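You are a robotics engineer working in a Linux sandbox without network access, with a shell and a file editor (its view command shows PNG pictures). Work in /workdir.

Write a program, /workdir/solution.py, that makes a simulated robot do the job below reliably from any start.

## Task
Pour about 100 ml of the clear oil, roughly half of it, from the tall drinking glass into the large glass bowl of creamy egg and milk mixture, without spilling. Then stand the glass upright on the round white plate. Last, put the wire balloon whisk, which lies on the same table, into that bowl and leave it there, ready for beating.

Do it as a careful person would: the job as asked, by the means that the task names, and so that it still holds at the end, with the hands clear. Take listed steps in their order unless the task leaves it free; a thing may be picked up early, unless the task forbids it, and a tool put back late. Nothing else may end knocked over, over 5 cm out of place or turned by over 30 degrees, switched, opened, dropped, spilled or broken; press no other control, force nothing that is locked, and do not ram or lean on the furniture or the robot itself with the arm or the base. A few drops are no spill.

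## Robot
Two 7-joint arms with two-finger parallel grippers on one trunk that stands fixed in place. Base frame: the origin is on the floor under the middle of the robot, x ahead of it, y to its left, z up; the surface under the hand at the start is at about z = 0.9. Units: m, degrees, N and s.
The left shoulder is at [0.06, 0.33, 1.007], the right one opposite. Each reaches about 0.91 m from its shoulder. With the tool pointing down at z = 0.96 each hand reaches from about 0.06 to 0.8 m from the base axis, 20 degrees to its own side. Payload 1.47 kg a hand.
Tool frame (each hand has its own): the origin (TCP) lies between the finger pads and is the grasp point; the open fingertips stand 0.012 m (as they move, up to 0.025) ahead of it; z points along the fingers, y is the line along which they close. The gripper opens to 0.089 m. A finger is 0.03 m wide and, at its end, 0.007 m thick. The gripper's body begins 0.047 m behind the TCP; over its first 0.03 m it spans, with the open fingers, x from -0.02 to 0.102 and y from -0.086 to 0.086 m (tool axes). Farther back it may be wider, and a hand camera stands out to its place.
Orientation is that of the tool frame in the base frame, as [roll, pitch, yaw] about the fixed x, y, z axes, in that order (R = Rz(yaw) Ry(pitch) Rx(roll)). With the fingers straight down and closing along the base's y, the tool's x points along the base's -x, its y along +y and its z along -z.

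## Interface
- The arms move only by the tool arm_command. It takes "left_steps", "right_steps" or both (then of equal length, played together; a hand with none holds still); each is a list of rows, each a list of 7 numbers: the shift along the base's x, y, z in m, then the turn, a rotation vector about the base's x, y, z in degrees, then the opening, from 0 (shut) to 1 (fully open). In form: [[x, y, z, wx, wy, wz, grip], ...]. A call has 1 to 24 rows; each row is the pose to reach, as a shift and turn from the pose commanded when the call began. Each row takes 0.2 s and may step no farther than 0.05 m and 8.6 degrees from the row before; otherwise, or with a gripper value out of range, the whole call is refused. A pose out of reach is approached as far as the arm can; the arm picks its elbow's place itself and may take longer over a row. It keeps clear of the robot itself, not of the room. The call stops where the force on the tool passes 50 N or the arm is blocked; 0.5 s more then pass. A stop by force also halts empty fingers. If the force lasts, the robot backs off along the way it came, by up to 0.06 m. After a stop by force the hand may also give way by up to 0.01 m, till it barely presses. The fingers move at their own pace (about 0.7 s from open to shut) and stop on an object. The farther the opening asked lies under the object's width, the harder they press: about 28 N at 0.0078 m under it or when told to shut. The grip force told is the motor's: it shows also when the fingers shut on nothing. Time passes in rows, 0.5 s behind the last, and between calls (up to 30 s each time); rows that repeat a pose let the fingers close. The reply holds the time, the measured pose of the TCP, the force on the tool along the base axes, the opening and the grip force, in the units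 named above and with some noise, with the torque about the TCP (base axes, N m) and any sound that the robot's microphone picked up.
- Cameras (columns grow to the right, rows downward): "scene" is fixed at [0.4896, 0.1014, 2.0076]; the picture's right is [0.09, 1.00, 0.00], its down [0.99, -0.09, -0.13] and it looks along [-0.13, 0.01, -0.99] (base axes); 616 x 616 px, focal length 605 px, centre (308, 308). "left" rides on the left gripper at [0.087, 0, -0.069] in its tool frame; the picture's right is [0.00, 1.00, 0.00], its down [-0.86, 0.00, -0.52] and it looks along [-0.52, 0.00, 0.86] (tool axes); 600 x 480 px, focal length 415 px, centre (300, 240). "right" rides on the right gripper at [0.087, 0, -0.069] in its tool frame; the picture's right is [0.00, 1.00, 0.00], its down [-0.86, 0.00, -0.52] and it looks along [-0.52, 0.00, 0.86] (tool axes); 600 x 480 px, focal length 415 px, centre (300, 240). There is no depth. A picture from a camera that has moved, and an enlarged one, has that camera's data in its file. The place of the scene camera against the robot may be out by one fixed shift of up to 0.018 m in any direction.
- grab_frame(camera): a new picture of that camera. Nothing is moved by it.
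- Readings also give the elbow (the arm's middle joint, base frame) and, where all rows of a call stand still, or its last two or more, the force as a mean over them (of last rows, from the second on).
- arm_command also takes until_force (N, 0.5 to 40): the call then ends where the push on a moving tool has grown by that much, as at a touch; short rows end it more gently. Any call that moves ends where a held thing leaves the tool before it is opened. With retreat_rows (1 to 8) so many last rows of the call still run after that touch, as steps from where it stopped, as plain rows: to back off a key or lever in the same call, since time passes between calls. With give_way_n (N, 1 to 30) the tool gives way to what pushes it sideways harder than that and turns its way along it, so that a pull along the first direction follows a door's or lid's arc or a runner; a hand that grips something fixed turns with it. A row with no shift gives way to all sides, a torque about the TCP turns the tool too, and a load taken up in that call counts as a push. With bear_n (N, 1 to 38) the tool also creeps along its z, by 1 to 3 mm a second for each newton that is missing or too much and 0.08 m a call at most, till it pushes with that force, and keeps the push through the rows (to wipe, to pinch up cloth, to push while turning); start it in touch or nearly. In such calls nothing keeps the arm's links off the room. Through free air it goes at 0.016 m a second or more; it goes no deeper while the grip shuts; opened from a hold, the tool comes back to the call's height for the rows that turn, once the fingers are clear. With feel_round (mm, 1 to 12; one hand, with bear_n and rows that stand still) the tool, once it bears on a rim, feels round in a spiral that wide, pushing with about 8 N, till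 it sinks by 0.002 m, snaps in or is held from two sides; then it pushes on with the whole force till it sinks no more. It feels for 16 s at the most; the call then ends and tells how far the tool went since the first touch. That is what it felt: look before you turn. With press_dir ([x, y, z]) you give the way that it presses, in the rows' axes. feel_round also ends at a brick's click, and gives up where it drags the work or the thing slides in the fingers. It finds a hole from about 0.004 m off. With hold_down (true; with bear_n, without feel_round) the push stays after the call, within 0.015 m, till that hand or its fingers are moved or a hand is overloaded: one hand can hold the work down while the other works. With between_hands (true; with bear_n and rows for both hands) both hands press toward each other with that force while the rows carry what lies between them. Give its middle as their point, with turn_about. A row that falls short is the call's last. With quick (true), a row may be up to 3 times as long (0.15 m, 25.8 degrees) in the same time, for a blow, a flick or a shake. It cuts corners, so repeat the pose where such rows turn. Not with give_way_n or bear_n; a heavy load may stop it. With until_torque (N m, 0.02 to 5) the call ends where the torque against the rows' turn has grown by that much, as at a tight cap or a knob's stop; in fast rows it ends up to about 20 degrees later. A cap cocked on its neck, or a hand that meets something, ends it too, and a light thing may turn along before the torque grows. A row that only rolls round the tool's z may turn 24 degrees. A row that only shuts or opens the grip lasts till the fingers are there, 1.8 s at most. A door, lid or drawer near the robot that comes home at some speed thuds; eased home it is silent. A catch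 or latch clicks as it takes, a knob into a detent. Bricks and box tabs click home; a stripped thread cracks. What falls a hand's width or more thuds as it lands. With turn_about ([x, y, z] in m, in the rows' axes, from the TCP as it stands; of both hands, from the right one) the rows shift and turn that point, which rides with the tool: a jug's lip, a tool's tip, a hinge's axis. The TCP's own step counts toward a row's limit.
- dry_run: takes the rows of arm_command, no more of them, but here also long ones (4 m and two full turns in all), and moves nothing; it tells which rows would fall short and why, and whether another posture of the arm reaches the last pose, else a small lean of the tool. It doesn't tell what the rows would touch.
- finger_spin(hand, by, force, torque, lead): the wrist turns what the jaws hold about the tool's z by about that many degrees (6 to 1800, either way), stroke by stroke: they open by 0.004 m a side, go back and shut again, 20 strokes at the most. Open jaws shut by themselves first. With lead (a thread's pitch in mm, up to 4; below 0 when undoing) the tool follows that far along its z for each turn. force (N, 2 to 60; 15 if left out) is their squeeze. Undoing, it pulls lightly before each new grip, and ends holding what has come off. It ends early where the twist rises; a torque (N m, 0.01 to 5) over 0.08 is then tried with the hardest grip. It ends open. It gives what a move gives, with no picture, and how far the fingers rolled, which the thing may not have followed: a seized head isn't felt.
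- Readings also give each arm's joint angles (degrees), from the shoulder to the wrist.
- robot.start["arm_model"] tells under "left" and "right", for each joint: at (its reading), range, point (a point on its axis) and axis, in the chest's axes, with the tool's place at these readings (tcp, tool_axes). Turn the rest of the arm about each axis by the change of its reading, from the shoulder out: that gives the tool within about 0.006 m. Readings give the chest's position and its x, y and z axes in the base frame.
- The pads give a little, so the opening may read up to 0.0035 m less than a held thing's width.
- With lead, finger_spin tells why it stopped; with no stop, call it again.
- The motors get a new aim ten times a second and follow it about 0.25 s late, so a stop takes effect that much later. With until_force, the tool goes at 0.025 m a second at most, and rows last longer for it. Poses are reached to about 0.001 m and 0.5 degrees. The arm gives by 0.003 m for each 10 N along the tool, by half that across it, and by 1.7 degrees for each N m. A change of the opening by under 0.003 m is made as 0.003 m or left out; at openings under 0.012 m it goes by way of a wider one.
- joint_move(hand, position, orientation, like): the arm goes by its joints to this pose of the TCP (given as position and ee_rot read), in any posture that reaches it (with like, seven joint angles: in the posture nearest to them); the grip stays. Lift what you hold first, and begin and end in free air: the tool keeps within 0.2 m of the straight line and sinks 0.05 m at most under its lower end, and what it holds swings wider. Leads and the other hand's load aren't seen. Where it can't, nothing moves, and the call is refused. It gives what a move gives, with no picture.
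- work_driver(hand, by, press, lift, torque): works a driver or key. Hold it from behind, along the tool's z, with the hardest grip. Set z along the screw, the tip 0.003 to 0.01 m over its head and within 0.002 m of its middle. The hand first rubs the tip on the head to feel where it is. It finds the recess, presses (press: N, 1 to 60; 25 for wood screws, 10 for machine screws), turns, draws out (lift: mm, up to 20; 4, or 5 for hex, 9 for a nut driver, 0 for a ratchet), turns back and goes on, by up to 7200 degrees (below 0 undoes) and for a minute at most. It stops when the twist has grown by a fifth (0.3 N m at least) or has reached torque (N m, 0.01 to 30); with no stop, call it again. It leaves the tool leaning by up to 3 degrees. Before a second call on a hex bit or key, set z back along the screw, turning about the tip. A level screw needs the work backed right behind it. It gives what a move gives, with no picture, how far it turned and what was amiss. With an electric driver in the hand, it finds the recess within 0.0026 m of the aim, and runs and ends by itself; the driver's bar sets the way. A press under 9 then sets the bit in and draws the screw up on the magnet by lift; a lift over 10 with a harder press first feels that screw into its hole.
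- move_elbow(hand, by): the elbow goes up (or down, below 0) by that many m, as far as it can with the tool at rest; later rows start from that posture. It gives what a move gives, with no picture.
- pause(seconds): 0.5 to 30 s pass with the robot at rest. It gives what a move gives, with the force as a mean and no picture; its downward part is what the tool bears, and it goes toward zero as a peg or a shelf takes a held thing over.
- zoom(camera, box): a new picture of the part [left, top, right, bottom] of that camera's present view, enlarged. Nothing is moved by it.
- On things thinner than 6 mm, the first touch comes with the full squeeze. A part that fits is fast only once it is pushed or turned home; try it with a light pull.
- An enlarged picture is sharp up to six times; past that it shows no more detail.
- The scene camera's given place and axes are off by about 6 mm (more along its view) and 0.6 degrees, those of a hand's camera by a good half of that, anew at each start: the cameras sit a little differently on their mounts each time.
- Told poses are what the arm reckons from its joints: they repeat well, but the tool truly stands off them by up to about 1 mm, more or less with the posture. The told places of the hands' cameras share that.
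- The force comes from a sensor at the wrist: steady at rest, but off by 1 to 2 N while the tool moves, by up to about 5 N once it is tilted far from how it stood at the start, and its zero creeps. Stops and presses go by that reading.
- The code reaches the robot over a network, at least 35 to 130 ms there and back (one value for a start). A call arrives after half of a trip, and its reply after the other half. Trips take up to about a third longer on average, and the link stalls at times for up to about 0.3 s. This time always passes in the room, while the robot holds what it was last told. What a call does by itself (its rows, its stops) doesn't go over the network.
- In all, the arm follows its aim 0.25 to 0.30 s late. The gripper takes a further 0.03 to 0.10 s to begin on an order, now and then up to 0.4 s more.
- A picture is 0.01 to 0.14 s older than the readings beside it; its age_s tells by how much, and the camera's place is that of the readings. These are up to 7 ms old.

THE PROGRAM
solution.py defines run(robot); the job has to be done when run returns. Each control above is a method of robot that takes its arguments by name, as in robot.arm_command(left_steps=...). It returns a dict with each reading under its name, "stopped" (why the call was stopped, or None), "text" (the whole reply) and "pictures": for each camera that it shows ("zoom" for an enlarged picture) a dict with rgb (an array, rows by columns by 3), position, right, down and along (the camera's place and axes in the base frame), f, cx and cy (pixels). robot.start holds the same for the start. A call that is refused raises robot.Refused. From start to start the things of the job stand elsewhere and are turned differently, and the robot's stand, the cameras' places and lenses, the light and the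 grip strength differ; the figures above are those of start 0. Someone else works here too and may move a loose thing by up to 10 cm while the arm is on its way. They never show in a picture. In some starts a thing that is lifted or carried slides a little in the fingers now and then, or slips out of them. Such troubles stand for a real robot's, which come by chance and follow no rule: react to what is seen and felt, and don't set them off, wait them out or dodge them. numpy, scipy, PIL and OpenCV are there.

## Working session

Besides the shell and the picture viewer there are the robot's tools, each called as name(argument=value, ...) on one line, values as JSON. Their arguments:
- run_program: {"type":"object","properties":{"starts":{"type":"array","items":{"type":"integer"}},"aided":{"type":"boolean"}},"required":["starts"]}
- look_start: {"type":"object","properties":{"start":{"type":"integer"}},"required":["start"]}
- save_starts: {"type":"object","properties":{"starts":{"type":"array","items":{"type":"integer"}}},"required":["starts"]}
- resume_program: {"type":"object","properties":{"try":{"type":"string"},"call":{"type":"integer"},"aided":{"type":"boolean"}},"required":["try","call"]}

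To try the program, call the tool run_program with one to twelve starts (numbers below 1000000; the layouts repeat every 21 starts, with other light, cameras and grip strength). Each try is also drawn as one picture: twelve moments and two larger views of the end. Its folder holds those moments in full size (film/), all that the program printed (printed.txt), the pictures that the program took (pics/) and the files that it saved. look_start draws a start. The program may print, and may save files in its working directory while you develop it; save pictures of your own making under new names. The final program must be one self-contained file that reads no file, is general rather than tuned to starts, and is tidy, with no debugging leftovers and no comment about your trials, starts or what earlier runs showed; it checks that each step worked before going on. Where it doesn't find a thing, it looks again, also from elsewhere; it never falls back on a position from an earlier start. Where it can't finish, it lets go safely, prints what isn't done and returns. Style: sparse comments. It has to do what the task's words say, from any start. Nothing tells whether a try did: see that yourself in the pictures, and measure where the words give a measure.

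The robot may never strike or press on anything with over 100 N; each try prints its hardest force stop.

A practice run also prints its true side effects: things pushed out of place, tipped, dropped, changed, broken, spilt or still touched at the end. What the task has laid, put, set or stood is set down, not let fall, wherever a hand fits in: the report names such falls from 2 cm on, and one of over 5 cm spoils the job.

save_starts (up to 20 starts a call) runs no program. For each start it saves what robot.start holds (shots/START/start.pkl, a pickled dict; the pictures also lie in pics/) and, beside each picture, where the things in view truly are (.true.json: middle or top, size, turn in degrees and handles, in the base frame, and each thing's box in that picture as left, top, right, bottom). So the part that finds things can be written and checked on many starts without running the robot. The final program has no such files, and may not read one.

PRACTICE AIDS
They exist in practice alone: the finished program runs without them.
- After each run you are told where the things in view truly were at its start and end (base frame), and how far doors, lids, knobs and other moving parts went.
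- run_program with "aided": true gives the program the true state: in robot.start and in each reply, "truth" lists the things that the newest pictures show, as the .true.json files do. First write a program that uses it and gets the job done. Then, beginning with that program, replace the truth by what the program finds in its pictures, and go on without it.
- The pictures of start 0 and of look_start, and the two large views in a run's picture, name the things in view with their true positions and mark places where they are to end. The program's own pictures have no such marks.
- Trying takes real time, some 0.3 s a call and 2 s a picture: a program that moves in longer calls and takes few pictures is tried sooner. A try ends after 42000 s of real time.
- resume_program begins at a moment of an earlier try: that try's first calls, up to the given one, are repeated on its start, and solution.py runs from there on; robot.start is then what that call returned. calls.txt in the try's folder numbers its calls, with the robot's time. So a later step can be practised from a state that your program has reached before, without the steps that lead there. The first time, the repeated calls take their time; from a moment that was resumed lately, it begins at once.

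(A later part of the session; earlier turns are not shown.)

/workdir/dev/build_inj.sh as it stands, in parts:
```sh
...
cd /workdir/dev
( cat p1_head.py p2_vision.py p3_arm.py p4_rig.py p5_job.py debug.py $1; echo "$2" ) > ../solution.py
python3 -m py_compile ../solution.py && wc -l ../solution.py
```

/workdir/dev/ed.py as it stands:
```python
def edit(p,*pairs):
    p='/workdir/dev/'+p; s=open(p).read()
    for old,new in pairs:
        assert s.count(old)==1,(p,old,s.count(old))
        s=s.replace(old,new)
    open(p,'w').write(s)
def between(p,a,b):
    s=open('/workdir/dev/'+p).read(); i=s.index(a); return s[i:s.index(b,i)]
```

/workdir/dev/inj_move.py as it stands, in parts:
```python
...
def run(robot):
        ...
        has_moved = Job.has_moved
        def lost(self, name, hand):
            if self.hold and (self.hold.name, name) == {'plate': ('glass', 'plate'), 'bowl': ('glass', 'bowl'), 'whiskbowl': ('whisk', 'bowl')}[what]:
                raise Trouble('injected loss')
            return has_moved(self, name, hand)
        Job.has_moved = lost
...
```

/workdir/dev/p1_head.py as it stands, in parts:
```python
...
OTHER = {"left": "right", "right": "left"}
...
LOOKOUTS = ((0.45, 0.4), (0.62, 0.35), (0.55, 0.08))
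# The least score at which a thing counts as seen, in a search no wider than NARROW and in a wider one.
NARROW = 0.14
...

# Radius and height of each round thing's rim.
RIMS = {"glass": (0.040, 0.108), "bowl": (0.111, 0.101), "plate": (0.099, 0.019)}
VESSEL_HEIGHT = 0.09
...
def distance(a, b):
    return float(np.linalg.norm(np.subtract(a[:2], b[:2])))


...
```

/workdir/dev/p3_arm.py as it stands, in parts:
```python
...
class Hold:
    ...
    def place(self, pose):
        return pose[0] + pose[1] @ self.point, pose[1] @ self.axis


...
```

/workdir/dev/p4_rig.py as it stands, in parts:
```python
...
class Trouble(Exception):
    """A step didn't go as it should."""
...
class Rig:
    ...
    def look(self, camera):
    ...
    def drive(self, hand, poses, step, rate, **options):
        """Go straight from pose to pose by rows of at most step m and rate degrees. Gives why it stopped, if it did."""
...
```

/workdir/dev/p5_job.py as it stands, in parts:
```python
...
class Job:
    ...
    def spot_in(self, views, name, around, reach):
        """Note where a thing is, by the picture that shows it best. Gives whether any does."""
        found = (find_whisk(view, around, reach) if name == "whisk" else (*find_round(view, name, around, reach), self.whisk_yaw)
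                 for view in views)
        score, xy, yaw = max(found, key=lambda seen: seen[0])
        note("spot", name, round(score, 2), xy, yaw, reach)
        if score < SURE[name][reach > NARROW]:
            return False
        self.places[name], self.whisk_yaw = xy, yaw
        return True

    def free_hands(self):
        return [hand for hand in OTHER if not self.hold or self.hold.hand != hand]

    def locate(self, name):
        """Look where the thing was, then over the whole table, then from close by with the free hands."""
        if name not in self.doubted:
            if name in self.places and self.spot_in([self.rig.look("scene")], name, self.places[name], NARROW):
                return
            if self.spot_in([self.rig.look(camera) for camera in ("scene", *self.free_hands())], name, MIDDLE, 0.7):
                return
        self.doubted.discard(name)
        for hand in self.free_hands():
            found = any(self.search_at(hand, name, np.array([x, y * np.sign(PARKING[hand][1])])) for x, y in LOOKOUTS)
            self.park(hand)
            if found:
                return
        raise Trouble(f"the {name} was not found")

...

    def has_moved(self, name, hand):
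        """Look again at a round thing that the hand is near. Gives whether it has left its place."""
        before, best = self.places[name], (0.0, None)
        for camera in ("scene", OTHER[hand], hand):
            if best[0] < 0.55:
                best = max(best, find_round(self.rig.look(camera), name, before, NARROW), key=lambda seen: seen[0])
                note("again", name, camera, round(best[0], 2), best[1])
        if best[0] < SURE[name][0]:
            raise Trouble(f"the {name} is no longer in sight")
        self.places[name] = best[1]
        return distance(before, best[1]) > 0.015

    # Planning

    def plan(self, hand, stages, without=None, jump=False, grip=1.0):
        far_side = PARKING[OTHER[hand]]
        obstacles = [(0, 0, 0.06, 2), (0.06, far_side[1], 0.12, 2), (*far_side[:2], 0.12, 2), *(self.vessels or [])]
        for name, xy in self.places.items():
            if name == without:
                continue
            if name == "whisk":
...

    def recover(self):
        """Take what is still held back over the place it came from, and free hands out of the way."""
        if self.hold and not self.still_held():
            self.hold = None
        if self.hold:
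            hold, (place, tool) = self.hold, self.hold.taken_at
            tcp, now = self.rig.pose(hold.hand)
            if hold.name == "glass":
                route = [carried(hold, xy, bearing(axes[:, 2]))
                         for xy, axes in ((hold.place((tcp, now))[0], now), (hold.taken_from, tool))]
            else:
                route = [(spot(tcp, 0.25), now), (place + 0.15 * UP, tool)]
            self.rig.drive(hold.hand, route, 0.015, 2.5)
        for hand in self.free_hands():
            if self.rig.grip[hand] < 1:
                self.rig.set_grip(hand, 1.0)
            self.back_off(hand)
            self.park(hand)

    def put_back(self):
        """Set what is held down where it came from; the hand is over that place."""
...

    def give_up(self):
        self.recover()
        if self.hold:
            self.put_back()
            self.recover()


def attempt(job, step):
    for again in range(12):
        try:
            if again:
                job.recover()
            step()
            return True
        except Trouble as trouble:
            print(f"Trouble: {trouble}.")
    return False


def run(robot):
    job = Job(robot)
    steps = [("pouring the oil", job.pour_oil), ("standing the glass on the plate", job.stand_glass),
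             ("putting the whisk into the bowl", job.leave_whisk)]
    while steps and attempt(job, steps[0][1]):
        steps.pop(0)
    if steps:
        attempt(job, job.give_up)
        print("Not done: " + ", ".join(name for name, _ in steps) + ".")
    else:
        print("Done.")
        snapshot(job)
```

run_program(starts=[0,3,4,6], aided=true)

```text
start 0: the program ran to its end; ended at 208 s after 119 calls; force stops 0; side effects: none; picture: runs/017_start0/film.png
truly, at the start (base frame, m): drinking glass middle [0.55, -0.07, 0.954], turned -90.0 degrees; large glass mixing bowl middle [0.6, 0.15, 0.952], turned -90.0 degrees; side plate middle [0.43, -0.21, 0.91], turned -90.0 degrees; balloon whisk middle [0.451, 0.43, 0.922], turned 0.0 degrees
truly, at the end (base frame, m): drinking glass middle [0.55, -0.07, 0.954], turned -90.0 degrees; large glass mixing bowl middle [0.6, 0.15, 0.952], turned -90.0 degrees; side plate middle [0.43, -0.21, 0.91], turned -90.0 degrees; balloon whisk middle [0.451, 0.43, 0.922], turned 0.0 degrees
aw': -90.0, 'tilt': 0}
  [196.0] at right [ 0.5461 -0.0697  0.9768] [28.7, 6.0, 18.1, 131.7, -101.9, 61.3, 135.9] miss [-0.0002 -0.001  -0.0005] [ 0.2766  0.0304 -0.2203]
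  [198.0]       TRUE glass [ 0.55  -0.07   0.954] {'yaw': -90.0, 'tilt': 0}
  [198.0] lower stopped in row 7 (right hand): the force on the tool changed by as much as was asked; the commanded pose now lies on the row's line, as far along as the tool got [ 0.5459 -0.0688  0.964 ] [-1.4, -0.5, -0.2]
  [198.0] held glass [ 0.043   0.0001 -0.0062] [ 0.9685  0.0033 -0.249 ] 1.0 0.0751
  [198.0] stands [ 0.5508 -0.0701  1.0072] [-0.0028  0.0031  1.    ]
  [202.3] oil_depth 0.0684 0.0695 0.36
  [202.3] stood [ 0.5512 -0.0699  1.0072] [-0.0001 -0.0041  1.    ] 1.0 FINAL 108.58177045711592
  [205.1] park right [(np.float64(0.87), array([0])), (np.float64(1.14), array([2])), (np.float64(1.2), array([1]))]
  [207.9] parked right [ 0.3    -0.3295  1.2796] [58.4, -93.2, -12.4, 141.5, -43.3, 70.8, 22.3]
Not done: standing the glass on the plate, putting the whisk into the bowl.
                                                                                                                                                                                                                                                                                                                                                                                                                                                                                                                                                                                                                                                                                                                                                                                                                                                                                                                                                                                                                                                                                                                                                                                                                                                                                                                                                                                                                                                                                                          .

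start 3: the program ran to its end; ended at 206 s after 120 calls; force stops 0; side effects: none; picture: runs/017_start3/film.png
truly, at the start (base frame, m): drinking glass middle [0.6, -0.02, 0.954], turned -90.0 degrees; large glass mixing bowl middle [0.65, 0.2, 0.952], turned -90.0 degrees; side plate middle [0.48, -0.16, 0.91], turned -90.0 degrees; balloon whisk middle [0.501, 0.48, 0.922], turned 0.0 degrees
truly, at the end (base frame, m): drinking glass middle [0.6, -0.02, 0.954], turned -90.0 degrees; large glass mixing bowl middle [0.65, 0.2, 0.952], turned -90.0 degrees; side plate middle [0.48, -0.16, 0.91], turned -90.0 degrees; balloon whisk middle [0.501, 0.48, 0.922], turned 0.0 degrees
] {'yaw': -90.0, 'tilt': 0}
  [193.3] at right [ 0.5958 -0.0188  0.9773] [31.2, 18.0, 16.7, 116.7, -102.1, 63.7, 132.0] miss [0.0001 0.0003 0.0003] [-0.0699  0.2258 -0.1175]
  [195.5]       TRUE glass [ 0.6   -0.02   0.954] {'yaw': -90.0, 'tilt': 0}
  [195.5] lower stopped in row 8 (right hand): the force on the tool changed by as much as was asked; the commanded pose now lies on the row's line, as far along as the tool got [ 0.5962 -0.0187  0.9636] [0.5, 0.2, 0.6]
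  [195.5] held glass [ 0.043  -0.0002 -0.0067] [ 0.9682 -0.0027 -0.2503] 0.98 0.0753
  [195.5] stands [ 0.6004 -0.0195  1.0069] [-0.0036  0.      1.    ]
  [199.8] oil_depth 0.0672 0.068 0.35
  [199.8] stood [ 0.6009 -0.0198  1.0072] [-0.0027  0.0069  1.    ] 1.0 FINAL 107.0603733867283
  [202.4] park right [(np.float64(0.92), array([0])), (np.float64(1.18), array([2])), (np.float64(1.27), array([1]))]
  [205.7] parked right [ 0.2987 -0.3297  1.2786] [56.3, -93.6, -12.6, 142.4, -42.0, 69.1, 21.4]
Not done: standing the glass on the plate, putting the whisk into the bowl.
                                                                                                                                                                                                                                                                                                                                                                                                                                                                                                                                                                                                                                                                                                                                                                                                                                                                                                                                                                                                                                                                                                                                                                                                                                                                                                                                                                                                                                                                                                          .

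start 4: the program ran to its end; ended at 160 s after 92 calls; force stops 0; side effects: none; picture: runs/017_start4/film.png
truly, at the start (base frame, m): drinking glass middle [0.7, -0.07, 0.954], turned -90.0 degrees; large glass mixing bowl middle [0.75, 0.15, 0.952], turned -90.0 degrees; side plate middle [0.58, -0.21, 0.91], turned -90.0 degrees; balloon whisk middle [0.601, 0.43, 0.922], turned 0.0 degrees
truly, at the end (base frame, m): drinking glass middle [0.701, -0.07, 0.954], turned -91.0 degrees; large glass mixing bowl middle [0.75, 0.15, 0.952], turned -90.0 degrees; side plate middle [0.58, -0.21, 0.91], turned -90.0 degrees; balloon whisk middle [0.601, 0.43, 0.922], turned 0.0 degrees
-0.07   0.967] {'yaw': -91.0, 'tilt': 0}
  [147.3] at right [ 0.6964 -0.0693  0.9769] [14.0, 26.4, 22.9, 106.1, -112.1, 56.4, 128.1] miss [-0.0002  0.0003  0.0002] [ 0.1972  0.2603 -0.287 ]
  [149.6]       TRUE glass [ 0.701 -0.07   0.954] {'yaw': -91.0, 'tilt': 0}
  [149.6] lower stopped in row 8 (right hand): the force on the tool changed by as much as was asked; the commanded pose now lies on the row's line, as far along as the tool got [ 0.6975 -0.0699  0.9634] [0.5, -0.3, -2.6]
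  [149.6] held glass [ 0.0429  0.0005 -0.0064] [ 0.9685  0.0021 -0.2489] 0.99 0.0752
  [149.6] stands [ 0.7021 -0.0713  1.0065] [-0.0043  0.0043  1.    ]
  [153.8] oil_depth 0.0415 0.042 0.42
  [153.8] stood [ 0.7025 -0.0711  1.0063] [0.0021 0.0039 1.    ] 1.0 FINAL 6.089534473596899
  [156.4] park right [(np.float64(0.99), array([0])), (np.float64(1.23), array([2]))]
  [159.7] parked right [ 0.3    -0.3304  1.28  ] [46.6, -91.0, -14.1, 143.0, -33.8, 63.3, 14.6]
Not done: pouring the oil, standing the glass on the plate, putting the whisk into the bowl.
                                                                                                                                                                                                                                                                                                                                                                                                                                                                                                                                                                                                                                                                                                                                                                                                                                                                                                                                                                                                                                                                                                                                                                                                                                                                                                                                                                                                                                                                                                          .

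start 6: the program ran to its end; ended at 167 s after 92 calls; force stops 0; side effects: none; picture: runs/017_start6/film.png
truly, at the start (base frame, m): drinking glass middle [0.5, -0.02, 0.954], turned -90.0 degrees; large glass mixing bowl middle [0.55, 0.2, 0.952], turned -90.0 degrees; side plate middle [0.38, -0.16, 0.91], turned -90.0 degrees; balloon whisk middle [0.401, 0.48, 0.922], turned 0.0 degrees
truly, at the end (base frame, m): drinking glass middle [0.501, -0.02, 0.954], turned -90.0 degrees; large glass mixing bowl middle [0.55, 0.2, 0.952], turned -90.0 degrees; side plate middle [0.38, -0.16, 0.91], turned -90.0 degrees; balloon whisk middle [0.401, 0.48, 0.922], turned 0.0 degrees
aw': -90.0, 'tilt': 0}
  [155.8] at right [ 0.5    -0.0237  0.9764] [18.5, 1.6, -1.0, 136.3, 104.6, 56.9, -138.0] miss [ 0.0003  0.0004 -0.0004] [-0.2003  0.024  -0.0621]
  [158.0]       TRUE glass [ 0.501 -0.02   0.954] {'yaw': -90.0, 'tilt': 0}
  [158.0] lower stopped in row 8 (right hand): the force on the tool changed by as much as was asked; the commanded pose now lies on the row's line, as far along as the tool got [ 0.4999 -0.024   0.9634] [0.0, -0.2, -3.2]
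  [158.0] held glass [ 0.0433 -0.0006 -0.006 ] [ 0.9697  0.0009 -0.2441] 0.92 0.0751
  [158.0] stands [ 0.5006 -0.0184  1.0068] [-0.0004 -0.0035  1.    ]
  [162.2] oil_depth 0.041 0.04 0.28
  [162.2] stood [ 0.5005 -0.0178  1.0057] [-0.0008  0.005   1.    ] 1.0 FINAL 0.0
  [164.9] park right [(np.float64(0.58), array([0])), (np.float64(0.74), array([1])), (np.float64(2.01), array([2]))]
  [167.4] parked right [ 0.3001 -0.3299  1.2801] [-25.6, -76.8, -5.7, 141.9, 41.7, 69.0, -48.1]
Not done: pouring the oil, standing the glass on the plate, putting the whisk into the bowl.
                                                                                                                                                                                                                                                                                                                                                                                                                                                                                                                                                                                                                                                                                                                                                                                                                                                                                                                                                                                                                                                                                                                                                                                                                                                                                                                                                                                                                                                                                                          .
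```

```bash
cd /workdir; sed -n '/^Poured/,/SHIFT (.plate/p' runs/016_start6/printed.txt | cut -c1-170; ls runs/016_start6/pics | grep png | sed -n '38,56p' | tr '\n' ' '
```

```text
Poured about 103 ml of 208 ml.
  [113.0] spot plate 0.33 [ 0.3765 -0.1635] -1.5 0.14
  [113.0] spot plate 0.33 [ 0.3765 -0.1635] -1.5 0.7
  [116.6] jump left [-14.3, -42.2, -1.3, 122.5, 7.7, 69.7, -16.2] [-14. -42.  -1. 122.   8.  70. -16.]
  [116.6] spot plate 0.08 [0.3465 0.328 ] -1.5 0.3
  [118.4] jump left [-6.3, -12.3, 3.1, 100.6, 2.4, 60.9, -3.7] [ -6. -12.   2. 101.   2.  61.  -4.]
  [118.4] spot plate 0.07 [0.5675 0.155 ] -1.5 0.3
  [118.4] REFUSED joint_move was refused: it found no way there; nothing moved
  [118.4] REFUSED joint_move was refused: it found no way there; nothing moved
  [118.4] REFUSED joint_move was refused: it found no way there; nothing moved
  [118.4] REFUSED joint_move was refused: it found no way there; nothing moved
  [118.4] REFUSED joint_move was refused: it found no way there; nothing moved
  [118.4] REFUSED joint_move was refused: it found no way there; nothing moved
  [118.4] park left [(np.float64(0.59), array([0])), (np.float64(0.93), array([2])), (np.float64(1.14), array([1]))]
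  [121.4] parked left [0.2994 0.3303 1.2803] [2.2, -81.3, -9.9, 144.5, 15.6, 56.1, -26.2]
Trouble: the plate was not found.
  [125.2]       TRUE glass [ 0.5   -0.021  1.09 ] {'yaw': -90.0, 'tilt': 0}
  [125.2] spot plate 0.49 [ 0.375  -0.1635] -1.5 0.14
  [125.2] SHIFT ('plate', 'glass') [-0.0274  0.0739]
084_scene.png 085_left.png 087_left.png 089_left.png 099_scene.png 100_right.png 102_scene.png 103_left.png 104_right.png 105_right.png 107_scene.png 108_right.png 110_scene.png 111_right.png 114_right.png 118_right.png 121_scene.png 122_scene.png 123_scene.png 
```

```bash
cd /workdir; for n in plate bowl glass; do echo $n; grep -h "again $n scene\|spot $n " runs/01[1-3]_start*/printed.txt | sed -E 's/.*(again [a-z]+ scene|spot [a-z]+) ([0-9.-]+).*/\2/' | sort -n | head -8 | tr '\n' ' '; echo; done
cd dev; python3 - <<'E'
exec(open('ed.py').read())
edit('p1_head.py',(between('p1_head.py','# The least score','\n# Radius and height'),
'''# The least score at which a thing counts as seen: right where it was, within NARROW of that, and anywhere.
NARROW = 0.14
SURE = {"glass": (0.4, 0.5, 0.5), "bowl": (0.22, 0.35, 0.5), "plate": (0.22, 0.35, 0.5), "whisk": (0.2, 0.2, 0.22)}
'''))
edit('p5_job.py',
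('''        if score < SURE[name][reach > NARROW]:
''','''        if score < SURE[name][2 if reach > NARROW else int(distance(xy, around) > 0.008)]:
'''),
('"""Look where the thing was, then over the whole table, then from close by with the free hands."""',
 '"""Look where the thing was, then over the whole table, then, if both hands are free, from close by."""'),
('''        self.doubted.discard(name)
        for hand in self.free_hands():
''','''        self.doubted.discard(name)
        for hand in () if self.hold else OTHER:
'''),
(between('p5_job.py','    def has_moved','    # Planning'),'''    def has_moved(self, name):
        """Look again at a round thing that a hand is near. Gives whether it has left its place."""
        before = self.places[name]
        if not self.spot_in([self.rig.look(camera) for camera in ("scene", *OTHER)], name, before, NARROW):
            raise Trouble(f"the {name} is no longer in sight")
        return distance(before, self.places[name]) > 0.015

'''),
('''    def recover(self):
        """Take what is still held back over the place it came from, and free hands out of the way."""
''','''    def recover(self, set_down):
        """Take what is still held back over the place it came from, or down onto it, and free hands out of the way."""
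'''),
('''            self.rig.drive(hold.hand, route, 0.015, 2.5)
''','''            self.rig.drive(hold.hand, route, 0.015, 2.5)
            if set_down:
                self.put_back()
'''),
(between('p5_job.py','\n    def give_up','\n\ndef attempt'),''),
('''                job.recover()
''','''                job.recover(set_down=again % 3 == 0)
'''),
('attempt(job, job.give_up)','attempt(job, lambda: job.recover(set_down=True))'))
import re
s=open('p5_job.py').read(); s=re.sub(r'has_moved\(("\w+"), (hold\.)?hand\)',r'has_moved(\1)',s); open('p5_job.py','w').write(s)
s=open('inj_move.py').read().replace('lost(self, name, hand)','lost(self, name)').replace('has_moved(self, name, hand)','has_moved(self, name)'); open('inj_move.py','w').write(s)
s=open('inj_drop.py').read().replace('job.recover()','job.recover(False)'); open('inj_drop.py','w').write(s)
E
grep -n "has_moved" p5_job.py; sed -n '/# Getting out/,$p' p5_job.py
```

```text
plate
0.41 0.43 0.45 0.46 0.46 0.47 0.47 0.48 
bowl
0.37 0.44 0.53 0.55 0.56 0.57 0.57 0.57 
glass
0.64 0.64 0.65 0.65 0.65 0.65 0.67 0.67 
75:    def has_moved(self, name):
218:            if station == 1 and self.has_moved("bowl"):
274:            if self.has_moved("bowl"):
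279:            if not self.has_moved("bowl"):
347:            if self.has_moved("plate"):
351:            if not self.has_moved("plate"):
445:            if not self.has_moved("bowl"):
    # Getting out of trouble

    def recover(self, set_down):
        """Take what is still held back over the place it came from, or down onto it, and free hands out of the way."""
        if self.hold and not self.still_held():
            self.hold = None
        if self.hold:
            hold, (place, tool) = self.hold, self.hold.taken_at
            tcp, now = self.rig.pose(hold.hand)
            if hold.name == "glass":
                route = [carried(hold, xy, bearing(axes[:, 2]))
                         for xy, axes in ((hold.place((tcp, now))[0], now), (hold.taken_from, tool))]
            else:
                route = [(spot(tcp, 0.25), now), (place + 0.15 * UP, tool)]
            self.rig.drive(hold.hand, route, 0.015, 2.5)
            if set_down:
                self.put_back()
        for hand in self.free_hands():
            if self.rig.grip[hand] < 1:
                self.rig.set_grip(hand, 1.0)
            self.back_off(hand)
            self.park(hand)

    def put_back(self):
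        """Set what is held down where it came from; the hand is over that place."""
        hold, (place, tool) = self.hold, self.hold.taken_at
        if hold.name == "glass":
            yaw = bearing(tool[:, 2])
            self.check_hold()
            self.rig.move(hold.hand, upright(hold, spot(hold.taken_from, GLASS_HEIGHT + 0.04), yaw), step=0.015)
            self.set_glass(hold.taken_from, 0.0, yaw)
        else:
            self.rig.move(hold.hand, (place + 0.04 * UP, tool), step=0.015)
            self.rig.lower(hold.hand, 0.05, 3)
            self.let_go(WHISK_GRIP)


def attempt(job, step):
    for again in range(12):
        try:
            if again:
                job.recover(set_down=again % 3 == 0)
            step()
            return True
        except Trouble as trouble:
            print(f"Trouble: {trouble}.")
    return False


def run(robot):
    job = Job(robot)
    steps = [("pouring the oil", job.pour_oil), ("standing the glass on the plate", job.stand_glass),
             ("putting the whisk into the bowl", job.leave_whisk)]
    while steps and attempt(job, steps[0][1]):
        steps.pop(0)
    if steps:
        attempt(job, lambda: job.recover(set_down=True))
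        print("Not done: " + ", ".join(name for name, _ in steps) + ".")
    else:
        print("Done.")
        snapshot(job)
```

```bash
cd /workdir/dev; wc -l p*.py debug.py; cat build.sh; cat p1_head.py p2_vision.py
```

```text
   93 p1_head.py
  319 p2_vision.py
  208 p3_arm.py
   99 p4_rig.py
  526 p5_job.py
   37 debug.py
 1282 total
#!/bin/bash
cd /workdir/dev
cat p1_head.py p2_vision.py p3_arm.py p4_rig.py p5_job.py debug.py > ../solution.py
python3 -m py_compile ../solution.py && wc -l ../solution.py
"""Pour 100 ml of oil into the egg bowl, stand the glass on the plate, leave the whisk in the bowl."""
from dataclasses import dataclass
from itertools import product

import cv2
import numpy as np
from scipy.optimize import least_squares
from scipy.spatial.transform import Rotation

UP = np.array([0.0, 0.0, 1.0])
TABLE = 0.9
NEAR_EDGE = 0.22
MIDDLE = np.array([0.6, 0.0])
JAW = 0.0887
WANTED = 100.0
OTHER = {"left": "right", "right": "left"}
PARKING = {"left": np.array([0.3, 0.33, 1.28]), "right": np.array([0.3, -0.33, 1.28])}
YAWS = range(-105, 106, 15)
POURS = list(product(YAWS, (1, -1)))
LOOKOUTS = ((0.45, 0.4), (0.62, 0.35), (0.55, 0.08))
# The least score at which a thing counts as seen: right where it was, within NARROW of that, and anywhere.
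NARROW = 0.14
SURE = {"glass": (0.4, 0.5, 0.5), "bowl": (0.22, 0.35, 0.5), "plate": (0.22, 0.35, 0.5), "whisk": (0.2, 0.2, 0.22)}

# Radius and height of each round thing's rim.
RIMS = {"glass": (0.040, 0.108), "bowl": (0.111, 0.101), "plate": (0.099, 0.019)}
VESSEL_HEIGHT = 0.09
GLASS_HEIGHT, GLASS_DEPTH, PLATE_FLOOR = 0.108, 0.099, 0.006
GLASS_PITCH, CARRY_HEIGHT = 15.0, 0.135

# The whisk's radius along its axis, from the handle's end to the tip, and how it lies on a table.
WHISK_ALONG = np.array([-0.140, -0.050, -0.025, -0.015, 0.030, 0.070, 0.095, 0.115, 0.130, 0.138])
WHISK_RADIUS = np.array([0.0105, 0.0105, 0.008, 0.006, 0.019, 0.029, 0.032, 0.028, 0.017, 0.0])
HANDLE_ALONG = np.array([-0.139, -0.122, -0.056, -0.029, -0.024, -0.017])
HANDLE_RADIUS = np.array([0.0092, 0.0104, 0.0104, 0.0081, 0.0084, 0.0084])
WHISK_HEIGHT, WHISK_SLOPE = 0.022, 5.0
WHISK_GRASP, BALLOON, WHISK_GRIP = -0.105, 0.1, 0.55
WHISK_LEAN, BALLOON_REST, BALLOON_CLEAR = 24.0, 0.048, 0.17


def unit(v):
    v = np.asarray(v, float)
    return v / np.maximum(np.linalg.norm(v, axis=-1, keepdims=True), 1e-12)


def turn(axis, degrees):
    return Rotation.from_rotvec(unit(axis) * np.radians(degrees)).as_matrix()


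def heading(yaw, rise=0.0):
    yaw, rise = np.radians([yaw, rise])
    return np.array([np.cos(yaw) * np.cos(rise), np.sin(yaw) * np.cos(rise), np.sin(rise)])


def bearing(v):
    return np.degrees(np.arctan2(v[1], v[0]))


def distance(a, b):
    return float(np.linalg.norm(np.subtract(a[:2], b[:2])))


def spot(xy, height=0.0):
    return np.array([xy[0], xy[1], TABLE + height])


def circle(centre, axis, radius, count=120):
    a = unit(np.cross(axis, [0.0, 1.0, 0.1]))
    t = np.linspace(0, 2 * np.pi, count, endpoint=False)[:, None]
    return centre + radius * (a * np.cos(t) + np.cross(axis, a) * np.sin(t))


def inner_radius(depth):
    return 0.0396 - 0.085 * depth


def oil_volume(depth, tilt=0.0):
    """The ml in the glass, tilted by so many degrees, with the oil's surface this far below the lip."""
    down = (np.arange(200) + 0.5) * GLASS_DEPTH / 200
    radius = inner_radius(down)
    cos, sin = np.cos(np.radians(tilt)), max(np.sin(np.radians(tilt)), 1e-6)
    chord = np.clip((inner_radius(0) - (down * cos - depth) / sin) / radius, -1, 1)
    area = radius ** 2 * (np.arccos(chord) - chord * np.sqrt(1 - chord ** 2))
    return 1e6 * GLASS_DEPTH * area.mean()


def depth_for(ml):
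    return min(np.arange(0, GLASS_DEPTH, 0.0005), key=lambda depth: abs(oil_volume(depth) - ml))


def tilt_for(ml):
    """The tilt at which so much oil stays in the glass; it stands a little over the lip before it runs."""
    return min(np.arange(15, 85, 0.2), key=lambda tilt: abs(oil_volume(-0.0035, tilt) - ml))


# ---------------------------------------------------------------- seeing

class View:
    def __init__(self, picture, mount=(0.0, 0.0, 0.0, 0.0)):
        self.rgb = np.asarray(picture["rgb"], np.float32)
        self.grey = self.rgb.mean(axis=2)
        told = np.column_stack([picture["right"], picture["down"], picture["along"]])
        self.place = picture["position"] + told @ mount[:3]
        self.axes = told @ turn(UP, mount[3])
        self.f = picture["f"]
        self.middle = np.array([picture["cx"], picture["cy"]]) - 0.5

    def project(self, points):
        p = (points - self.place) @ self.axes
        return self.middle + self.f * p[..., :2] / np.maximum(p[..., 2:], 1e-3)

    def inside(self, pixels, margin=2):
        size = np.array(self.grey.shape[::-1])
        return ((pixels >= margin) & (pixels < size - 1 - margin)).all(axis=-1)

    def pixel_size(self, point):
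        return np.linalg.norm(point - self.place) / self.f


def sample(image, pixels):
    pixels = np.clip(pixels, -9999, 9999).astype(np.float32)
    return cv2.remap(image, pixels[..., 0], pixels[..., 1], cv2.INTER_LINEAR, borderMode=cv2.BORDER_REPLICATE)


def blur(image, sigma):
    return cv2.GaussianBlur(image, (0, 0), sigma)


def correlate(image, kernel):
    return cv2.filter2D(image, -1, kernel.astype(np.float32), borderType=cv2.BORDER_CONSTANT)


class TopView:
    """A picture redrawn as seen from above on one level; rows run along x, columns along y.

    even and odd hold the direction of its edges (or thin lines) with the angle doubled, so that light
    and dark ones count alike; busy tells, from 0 to 1, how strongly neighbouring ones agree.
    """

    def __init__(self, view, centre, half, finest, slope=(0.0, 0.0), lines=False):
        self.step = max(finest, 0.7 * view.pixel_size(centre))
        ticks = np.arange(-int(half / self.step), int(half / self.step) + 1) * self.step
        self.xy = np.stack(np.meshgrid(ticks + centre[0], ticks + centre[1], indexing="ij"), axis=-1)
        pixels = view.project(np.dstack([self.xy, centre[2] + (self.xy - centre[:2]) @ slope]))
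        self.valid = view.inside(pixels, 4).astype(np.float32)
        self.rgb = sample(blur(view.rgb, max(0.6, 0.6 * self.step / view.pixel_size(centre))), pixels)
        self.grey = self.rgb.mean(axis=2)
        if lines:
            xx, yy, xy = (cv2.Sobel(blur(self.grey, 0.7), -1, *order) / 4 for order in ((0, 2), (2, 0), (1, 1)))
            field = (xx - yy + 2j * xy) * np.sign(xx + yy)
            field *= np.abs(field)
        else:
            field = ((cv2.Scharr(self.grey, -1, 0, 1) + 1j * cv2.Scharr(self.grey, -1, 1, 0)) / 32) ** 2
        grain = max(0.25, np.median(np.abs(field)[self.valid > 0])) if self.valid.any() else 1.0
        field *= self.valid / (np.abs(field) + 9 * grain)
        self.even, self.odd = field.real.astype(np.float32), field.imag.astype(np.float32)
        self.busy = np.hypot(blur(self.even, 2.5), blur(self.odd, 2.5))

    def pool(self, step):
        size = tuple(int(n * self.step / max(step, self.step)) for n in self.grey.shape)
        self.step *= self.grey.shape[0] / size[0]
        for name in ("xy", "valid", "rgb", "grey", "even", "odd", "busy"):
            setattr(self, name, cv2.resize(getattr(self, name), size, interpolation=cv2.INTER_AREA))
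        return self

    def offsets(self, reach):
        ticks = np.arange(-int(reach / self.step) - 1, int(reach / self.step) + 2) * self.step
        return np.meshgrid(ticks, ticks, indexing="ij")

    def mean(self, image, weight):
        return correlate(image * self.valid, weight) / np.maximum(correlate(self.valid, weight), 1e-3)

    def edges(self, weight, normal):
        """How well the edges under weight lie across the angles normal."""
        weight = weight / weight.sum()
        return correlate(self.even, weight * np.cos(2 * normal)) + correlate(self.odd, weight * np.sin(2 * normal))

    def ring(self, radius, width):
        x, y = self.offsets(radius + 3 * width + 3 * self.step)
        return self.edges(np.exp(-0.5 * ((np.hypot(x, y) - radius) / max(width, self.step)) ** 2), np.arctan2(y, x))

    def between(self, image, inner, outer):
        r = np.hypot(*self.offsets(outer))
        return self.mean(image, ((r >= inner) & (r <= outer)).astype(float))

    def chroma(self):
        return (self.rgb[..., 0] - self.rgb[..., 2]) / (self.rgb[..., 0] + self.rgb[..., 2] + 20)

    def peaks(self, score, count, apart):
        score, found = score.copy(), []
        for _ in range(count):
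            at = np.unravel_index(score.argmax(), score.shape)
            found.append((float(score[at]), self.xy[at]))
            score[np.linalg.norm(self.xy - self.xy[at], axis=-1) < apart] = -1
        return found


def ramp(value, low, high):
    return np.clip((value - low) / (high - low), 0, 1)


def find_round(view, name, around, reach):
    """The best place of a round thing within reach of a point, as (score, xy).
    In a narrow search its rim alone counts, so that it may be partly hidden."""
    radius, height = RIMS[name]
    fine = name == "glass"
    top = TopView(view, spot(around, height), reach + radius + 0.02, 0.0007 if fine else 0.0015)
    score = top.ring(radius, 0.001 if fine else 0.0018)
    if name == "bowl" and reach > NARROW:
        score *= 0.3 + 0.7 * ramp(top.between(top.chroma(), 0, radius), 0.06, 0.11)
    if name == "plate" and reach > NARROW:
        inner, outer = (top.between(top.grey, a * radius, b * radius) for a, b in ((0.8, 0.95), (1.04, 1.12)))
        score *= ramp(inner / (outer + 1), 1.05, 1.25)
        score *= 1 - 0.8 * ramp(top.between(np.hypot(top.even, top.odd), 0, 0.9 * radius), 0.15, 0.3)
    score[(np.linalg.norm(top.xy - around[:2], axis=-1) > reach) | (top.xy[..., 0] < NEAR_EDGE)] = -1
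    return top.peaks(score, 1, radius)[0]


def find_vessels(view):
    """Every round rim over the table, as (xy, radius)."""
    top = TopView(view, spot(MIDDLE, VESSEL_HEIGHT), 0.6, 0.0025)
    rims = [(score, xy, radius) for radius in np.arange(0.04, 0.14, 0.0025)
            for score, xy in top.peaks(top.ring(radius, 0.001), 3, radius)]
    found = []
    for score, xy, radius in sorted(rims, key=lambda rim: -rim[0]):
        clear = score > (0.4 if xy[0] - radius > 2 * NEAR_EDGE else 0.55)  # The robot's round foot shows near the edge.
        if clear and xy[0] - radius > NEAR_EDGE and all(distance(xy, at) > max(r, radius) for at, r in found):
            found.append((xy, radius))
    return found


def whisk_score(top, yaw):
    x, y = top.offsets(0.165)
    c, s, _ = heading(yaw)
    along, side = c * x + s * y, c * y - s * x
    radius = np.interp(along, WHISK_ALONG, WHISK_RADIUS)
    widening = (np.interp(along + 0.005, WHISK_ALONG, WHISK_RADIUS) - np.interp(along - 0.005, WHISK_ALONG, WHISK_RADIUS)) / 0.01
    normal = np.radians(yaw + 90) + np.arctan(widening * side / np.maximum(radius, 0.005))
    gap = np.abs(side) - radius
    handle = (along > -0.138) & (along < -0.02) & (gap < 0.001)
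    wires = (along > -0.01) & (along < 0.12) & (gap < 0.001)
    around = (np.abs(along) < 0.13) & (gap > 0.005) & (gap < 0.025)
    beyond = (np.abs(np.abs(along) - 0.152) < 0.009) & (np.abs(side) < 0.015)
    grip, left, right, past = (np.maximum(top.edges(part * 1.0, normal), 0) for part in
                               (handle, wires & (side > 0.003), wires & (side < -0.003), beyond))
    score = grip ** 0.3 * (left * right) ** 0.35 - 0.8 * past - correlate(top.busy, 0.7 * around / around.sum())
    return score * (1 - ramp(correlate(top.chroma(), handle / handle.sum()), 0.12, 0.2))


def find_whisk(view, around, reach):
    """The best place of the lying whisk within reach of a point, as (score, xy of its middle, yaw toward the tip)."""
    def best(centre, reach, step, yaws, slope):
        top = TopView(view, spot(centre, WHISK_HEIGHT), reach + 0.17, 0.0008, slope, lines=True).pool(step)
        near = (np.linalg.norm(top.xy - centre[:2], axis=-1) <= reach) & (top.xy[..., 0] > NEAR_EDGE)
        scores = np.array([np.where(near, whisk_score(top, yaw), -1) for yaw in yaws])
        k, *at = np.unravel_index(scores.argmax(), scores.shape)
        return float(scores.max()), top.xy[tuple(at)], yaws[k]

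    _, xy, yaw = best(around, reach, 0.005, np.arange(0, 360, 8), np.zeros(2))
    return best(xy, 0.025, 0.0015, yaw + np.arange(-6, 6.1, 1.5), np.tan(np.radians(WHISK_SLOPE)) * heading(yaw)[:2])


def across(view, points, ahead, aside):
    """An outline in the picture: its pixels, its normals (toward aside) and how far aside lies along them."""
    pixels = view.project(points)
    normal = unit(view.project(points + 1e-4 * unit(ahead)) - pixels)[:, ::-1] * [1, -1]
    width = ((view.project(points + aside) - pixels) * normal).sum(axis=1, keepdims=True)
    return pixels, normal * np.where(width < 0, -1, 1), np.abs(width)


def snap(view, model, start, spread, reaches, respond):
    """Fit the outline model(x) to the picture's edges. Gives x and the share of the outline that fits."""
    image = blur(view.grey, 0.8)
    x = np.array(start, float)
    for reach in reaches:
        pixels, normal, width = across(view, *model(x))
        steps = np.arange(-reach, reach + 0.1, 0.5)

        def slope(offset):
            at = pixels[:, None] + normal[:, None] * (steps + offset)[..., None]
            return sample(image, at + normal[:, None] / 2) - sample(image, at - normal[:, None] / 2)

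        def misses(x):
            return ((view.project(model(x)[0]) - target) * normal).sum(axis=1)[used]

        strength = respond(slope, width)
        target = pixels + normal * steps[strength.argmax(axis=1), None]
        shown = view.inside(pixels)
        used = shown & (strength.max(axis=1) > 2.5)
        x = least_squares(lambda x: np.r_[misses(x), (x - start) / spread], x, x_scale=spread,
                          loss="cauchy", f_scale=max(1.0, reach / 6)).x
    return x, (np.abs(misses(x)) < 1.5).sum() / max(shown.sum(), len(shown) / 3)


def finger_outline():
    """Straight edges of the open fingers in the tool frame: points, directions and outward sides."""
    edges = [((0.016, 0.0475, 0.0098), (0.016, 0.0505, 0.0098), (0, 0, 1)),
             ((0.011, 0.0444, 0.0108), (-0.010, 0.0444, 0.0108), (0, 0, 1)),
             ((-0.0143, 0.0444, 0.006), (-0.0143, 0.0444, -0.008), (0, -1, 0)),
             ((0.016, 0.0514, 0.009), (0.016, 0.0514, -0.001), (0, 1, 0))]
    parts = (np.vstack([np.linspace(a, b, 12) for a, b, _ in edges]),
             np.repeat([np.subtract(b, a) for a, b, _ in edges], 12, axis=0),
             np.repeat([side for _, _, side in edges], 12, axis=0) * 1e-4)
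    return [np.vstack([p, p * [1, -1, 1]]) for p in parts]


def camera_mount(view, tcp, axes):
    """A hand camera's shift and roll off its told pose, judged by the open fingers, and the share that fits."""
    points, ahead, aside = (p @ axes.T for p in finger_outline())
    seen = (tcp + points - view.place) @ view.axes

    def model(x):
        return view.place + (seen - x[:3]) @ turn(UP, x[3]) @ view.axes.T, ahead, aside

    return snap(view, model, np.zeros(4), np.array([0.003, 0.003, 0.004, 0.6]), (36, 24, 12, 6, 3),
                lambda slope, width: slope(0))


def fit_rim(view, centre, axis, lean):
    """The glass's rim near a guess: its centre, its axis (free by about lean degrees) and the share that fits."""
    a = unit(np.cross(axis, [0.0, 1.0, 0.1]))
    b = np.cross(axis, a)
    spokes = circle(0, axis, 1)

    def leaning(x):
        return Rotation.from_rotvec(np.radians(x[3] * a + x[4] * b)).as_matrix()

    def model(x):
        out = spokes @ leaning(x).T
        return centre + x[:3] + RIMS["glass"][0] * out, np.cross(leaning(x) @ axis, out), 0.001 * out

    def band(slope, width):
        return 2 * np.sqrt(np.abs(slope(-width) * slope(width))) + 0.3 * (slope(width) - slope(-width))

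    spread = np.array([0.01, 0.01, 0.01, lean, lean])
    x, share = max((snap(view, model, np.zeros(5), spread, (40, 24, 12, 6, 3)[skip:], band) for skip in range(4)),
                   key=lambda fit: fit[1])
    return centre + x[:3], leaning(x) @ axis, share


def fit_held_rim(view, centre, axis, ahead):
    """As fit_rim, for a glass that may have slid along its axis or along the fingers."""
    best = centre, axis, 0.0
    for forward, down in product((0, 0.012, -0.012), (0, 0.01, 0.02, -0.01, 0.03, 0.04)):
        fit = fit_rim(view, centre + forward * ahead - down * axis, axis, 5.0)
        if fit[2] > best[2] and fit[1] @ axis > 0.9:
            best = fit
        if best[2] > 0.75:
            break
    return best


def oil_depth(view, centre, least):
    """How far the oil's surface lies below the rim of the upright glass, or None where it doesn't show."""
    image = blur(view.grey, 0.7)
    depths = np.arange(least, 0.085, 0.0005)
    spokes = circle(0, UP, 1, 180)
    rings = (centre - depths[:, None, None] * UP + inner_radius(depths)[:, None, None] * spokes).reshape(-1, 3)
    spokes = np.tile(spokes, (len(depths), 1))
    scores = []
    for dx, dy in product((-0.001, -0.0005, 0, 0.0005, 0.001), repeat=2):
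        pixels, normal, _ = across(view, rings + [dx, dy, 0], np.cross(UP, spokes), 0.001 * spokes)
        pixels, normal = pixels.reshape(len(depths), -1, 2), normal.reshape(len(depths), -1, 2)
        far, out, on, within, deep = (sample(image, pixels + k * normal) for k in (1.5, 1, 0, -1, -1.5))
        strength = np.abs(out - within) + np.abs(2 * on - far - deep)
        shown = view.inside(pixels)
        strength /= strength + 2 * np.median(strength[shown]) + 1
        scores.append((strength * shown).sum(axis=1) / np.maximum(shown.sum(axis=1), 40))
    scores = np.max(scores, axis=0)
    scores -= np.median(scores)
    weights = np.maximum(scores - scores.max() / 2, 0) * (np.abs(depths - depths[scores.argmax()]) < 0.004)
    note("oil_depth", np.average(depths, weights=weights).round(4), depths[scores.argmax()].round(4), scores.max().round(2))
    return np.average(depths, weights=weights) if scores.max() > 0.1 else None


def fit_handle(view, middle, axis, spread, blurs=(3.0, 2.2, 1.6)):
    """The whisk by its handle, near a guess: its middle, its axis and how clearly the outline shows, from 0 to 1.
    spread tells how far it may be off along, aside and up (m), and in yaw and pitch (degrees)."""
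    aside = unit(np.cross(UP, axis))
    frame = np.array([axis, aside, np.cross(axis, aside)])
    along, arc = np.linspace(HANDLE_ALONG[0], HANDLE_ALONG[-1], 30), np.radians(np.linspace(45, 135, 7))
    radius = np.interp(along, HANDLE_ALONG, HANDLE_RADIUS)
    sides = np.vstack([np.column_stack([along, sign * radius, 0 * along]) for sign in (1, -1)])
    ends = np.vstack([np.column_stack([along[i] + 0 * arc, radius[i] * np.cos(arc), radius[i] * np.sin(arc)]) for i in (0, -1)])
    du, dv = unit(view.project(middle - 0.02 * axis) - view.project(middle - 0.12 * axis))
    random = np.random.default_rng(0)
    tried = random.normal(0, spread, (6000, 5))
    for sigma in (*blurs, 1.2, 0.9, 0.9):
        image = blur(view.rgb, sigma)
        gu, gv = (cv2.Scharr(image, -1, *order) * sigma / 32 for order in ((1, 0), (0, 1)))
        lengthwise, crosswise = np.abs(gu * du + gv * dv).max(axis=2), np.abs(gu * dv - gv * du).max(axis=2)
        axes = unit(axis + np.radians(tried[:, 3:]) @ frame[1:])
        middles = middle + tried[:, :3] @ frame + WHISK_GRASP * (axis - axes)
        wide = unit(np.cross(view.place - middles, axes))
        frames = np.stack([axes, wide, np.cross(axes, wide)], axis=1)
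        clear = 0
        for outline, edge, weight in ((sides, crosswise - lengthwise, 0.7), (ends, lengthwise - crosswise, 0.3)):
            pixels = view.project(middles[:, None] + outline @ frames)
            strength = np.maximum(sample(edge, pixels), 0)
            clear += weight * np.where(view.inside(pixels), strength / (strength + 1.5), 0.4).mean(axis=1)
        best = np.argsort(0.01 * ((tried / spread) ** 2).sum(axis=1) - clear)[:60]
        found = middles[best[:10]].mean(axis=0), unit(axes[best[:10]].mean(axis=0)), clear[best[0]]
        tried = np.repeat(tried[best], 50, axis=0)
        tried += random.multivariate_normal(np.zeros(5), 0.3 * np.cov(tried.T), len(tried))
    return found


def find_leaning_whisk(view, bowl):
    """The best fit for a whisk that rests in the bowl with its handle on the rim, whichever way it points."""
    fits = [fit_handle(view, spot(bowl, 0.091) - 0.037 * heading(yaw), heading(yaw, -20), [0.012, 0.02, 0.003, 8, 2])
            for yaw in range(0, 360, 20)]
    return max(fits, key=lambda fit: fit[2])
```

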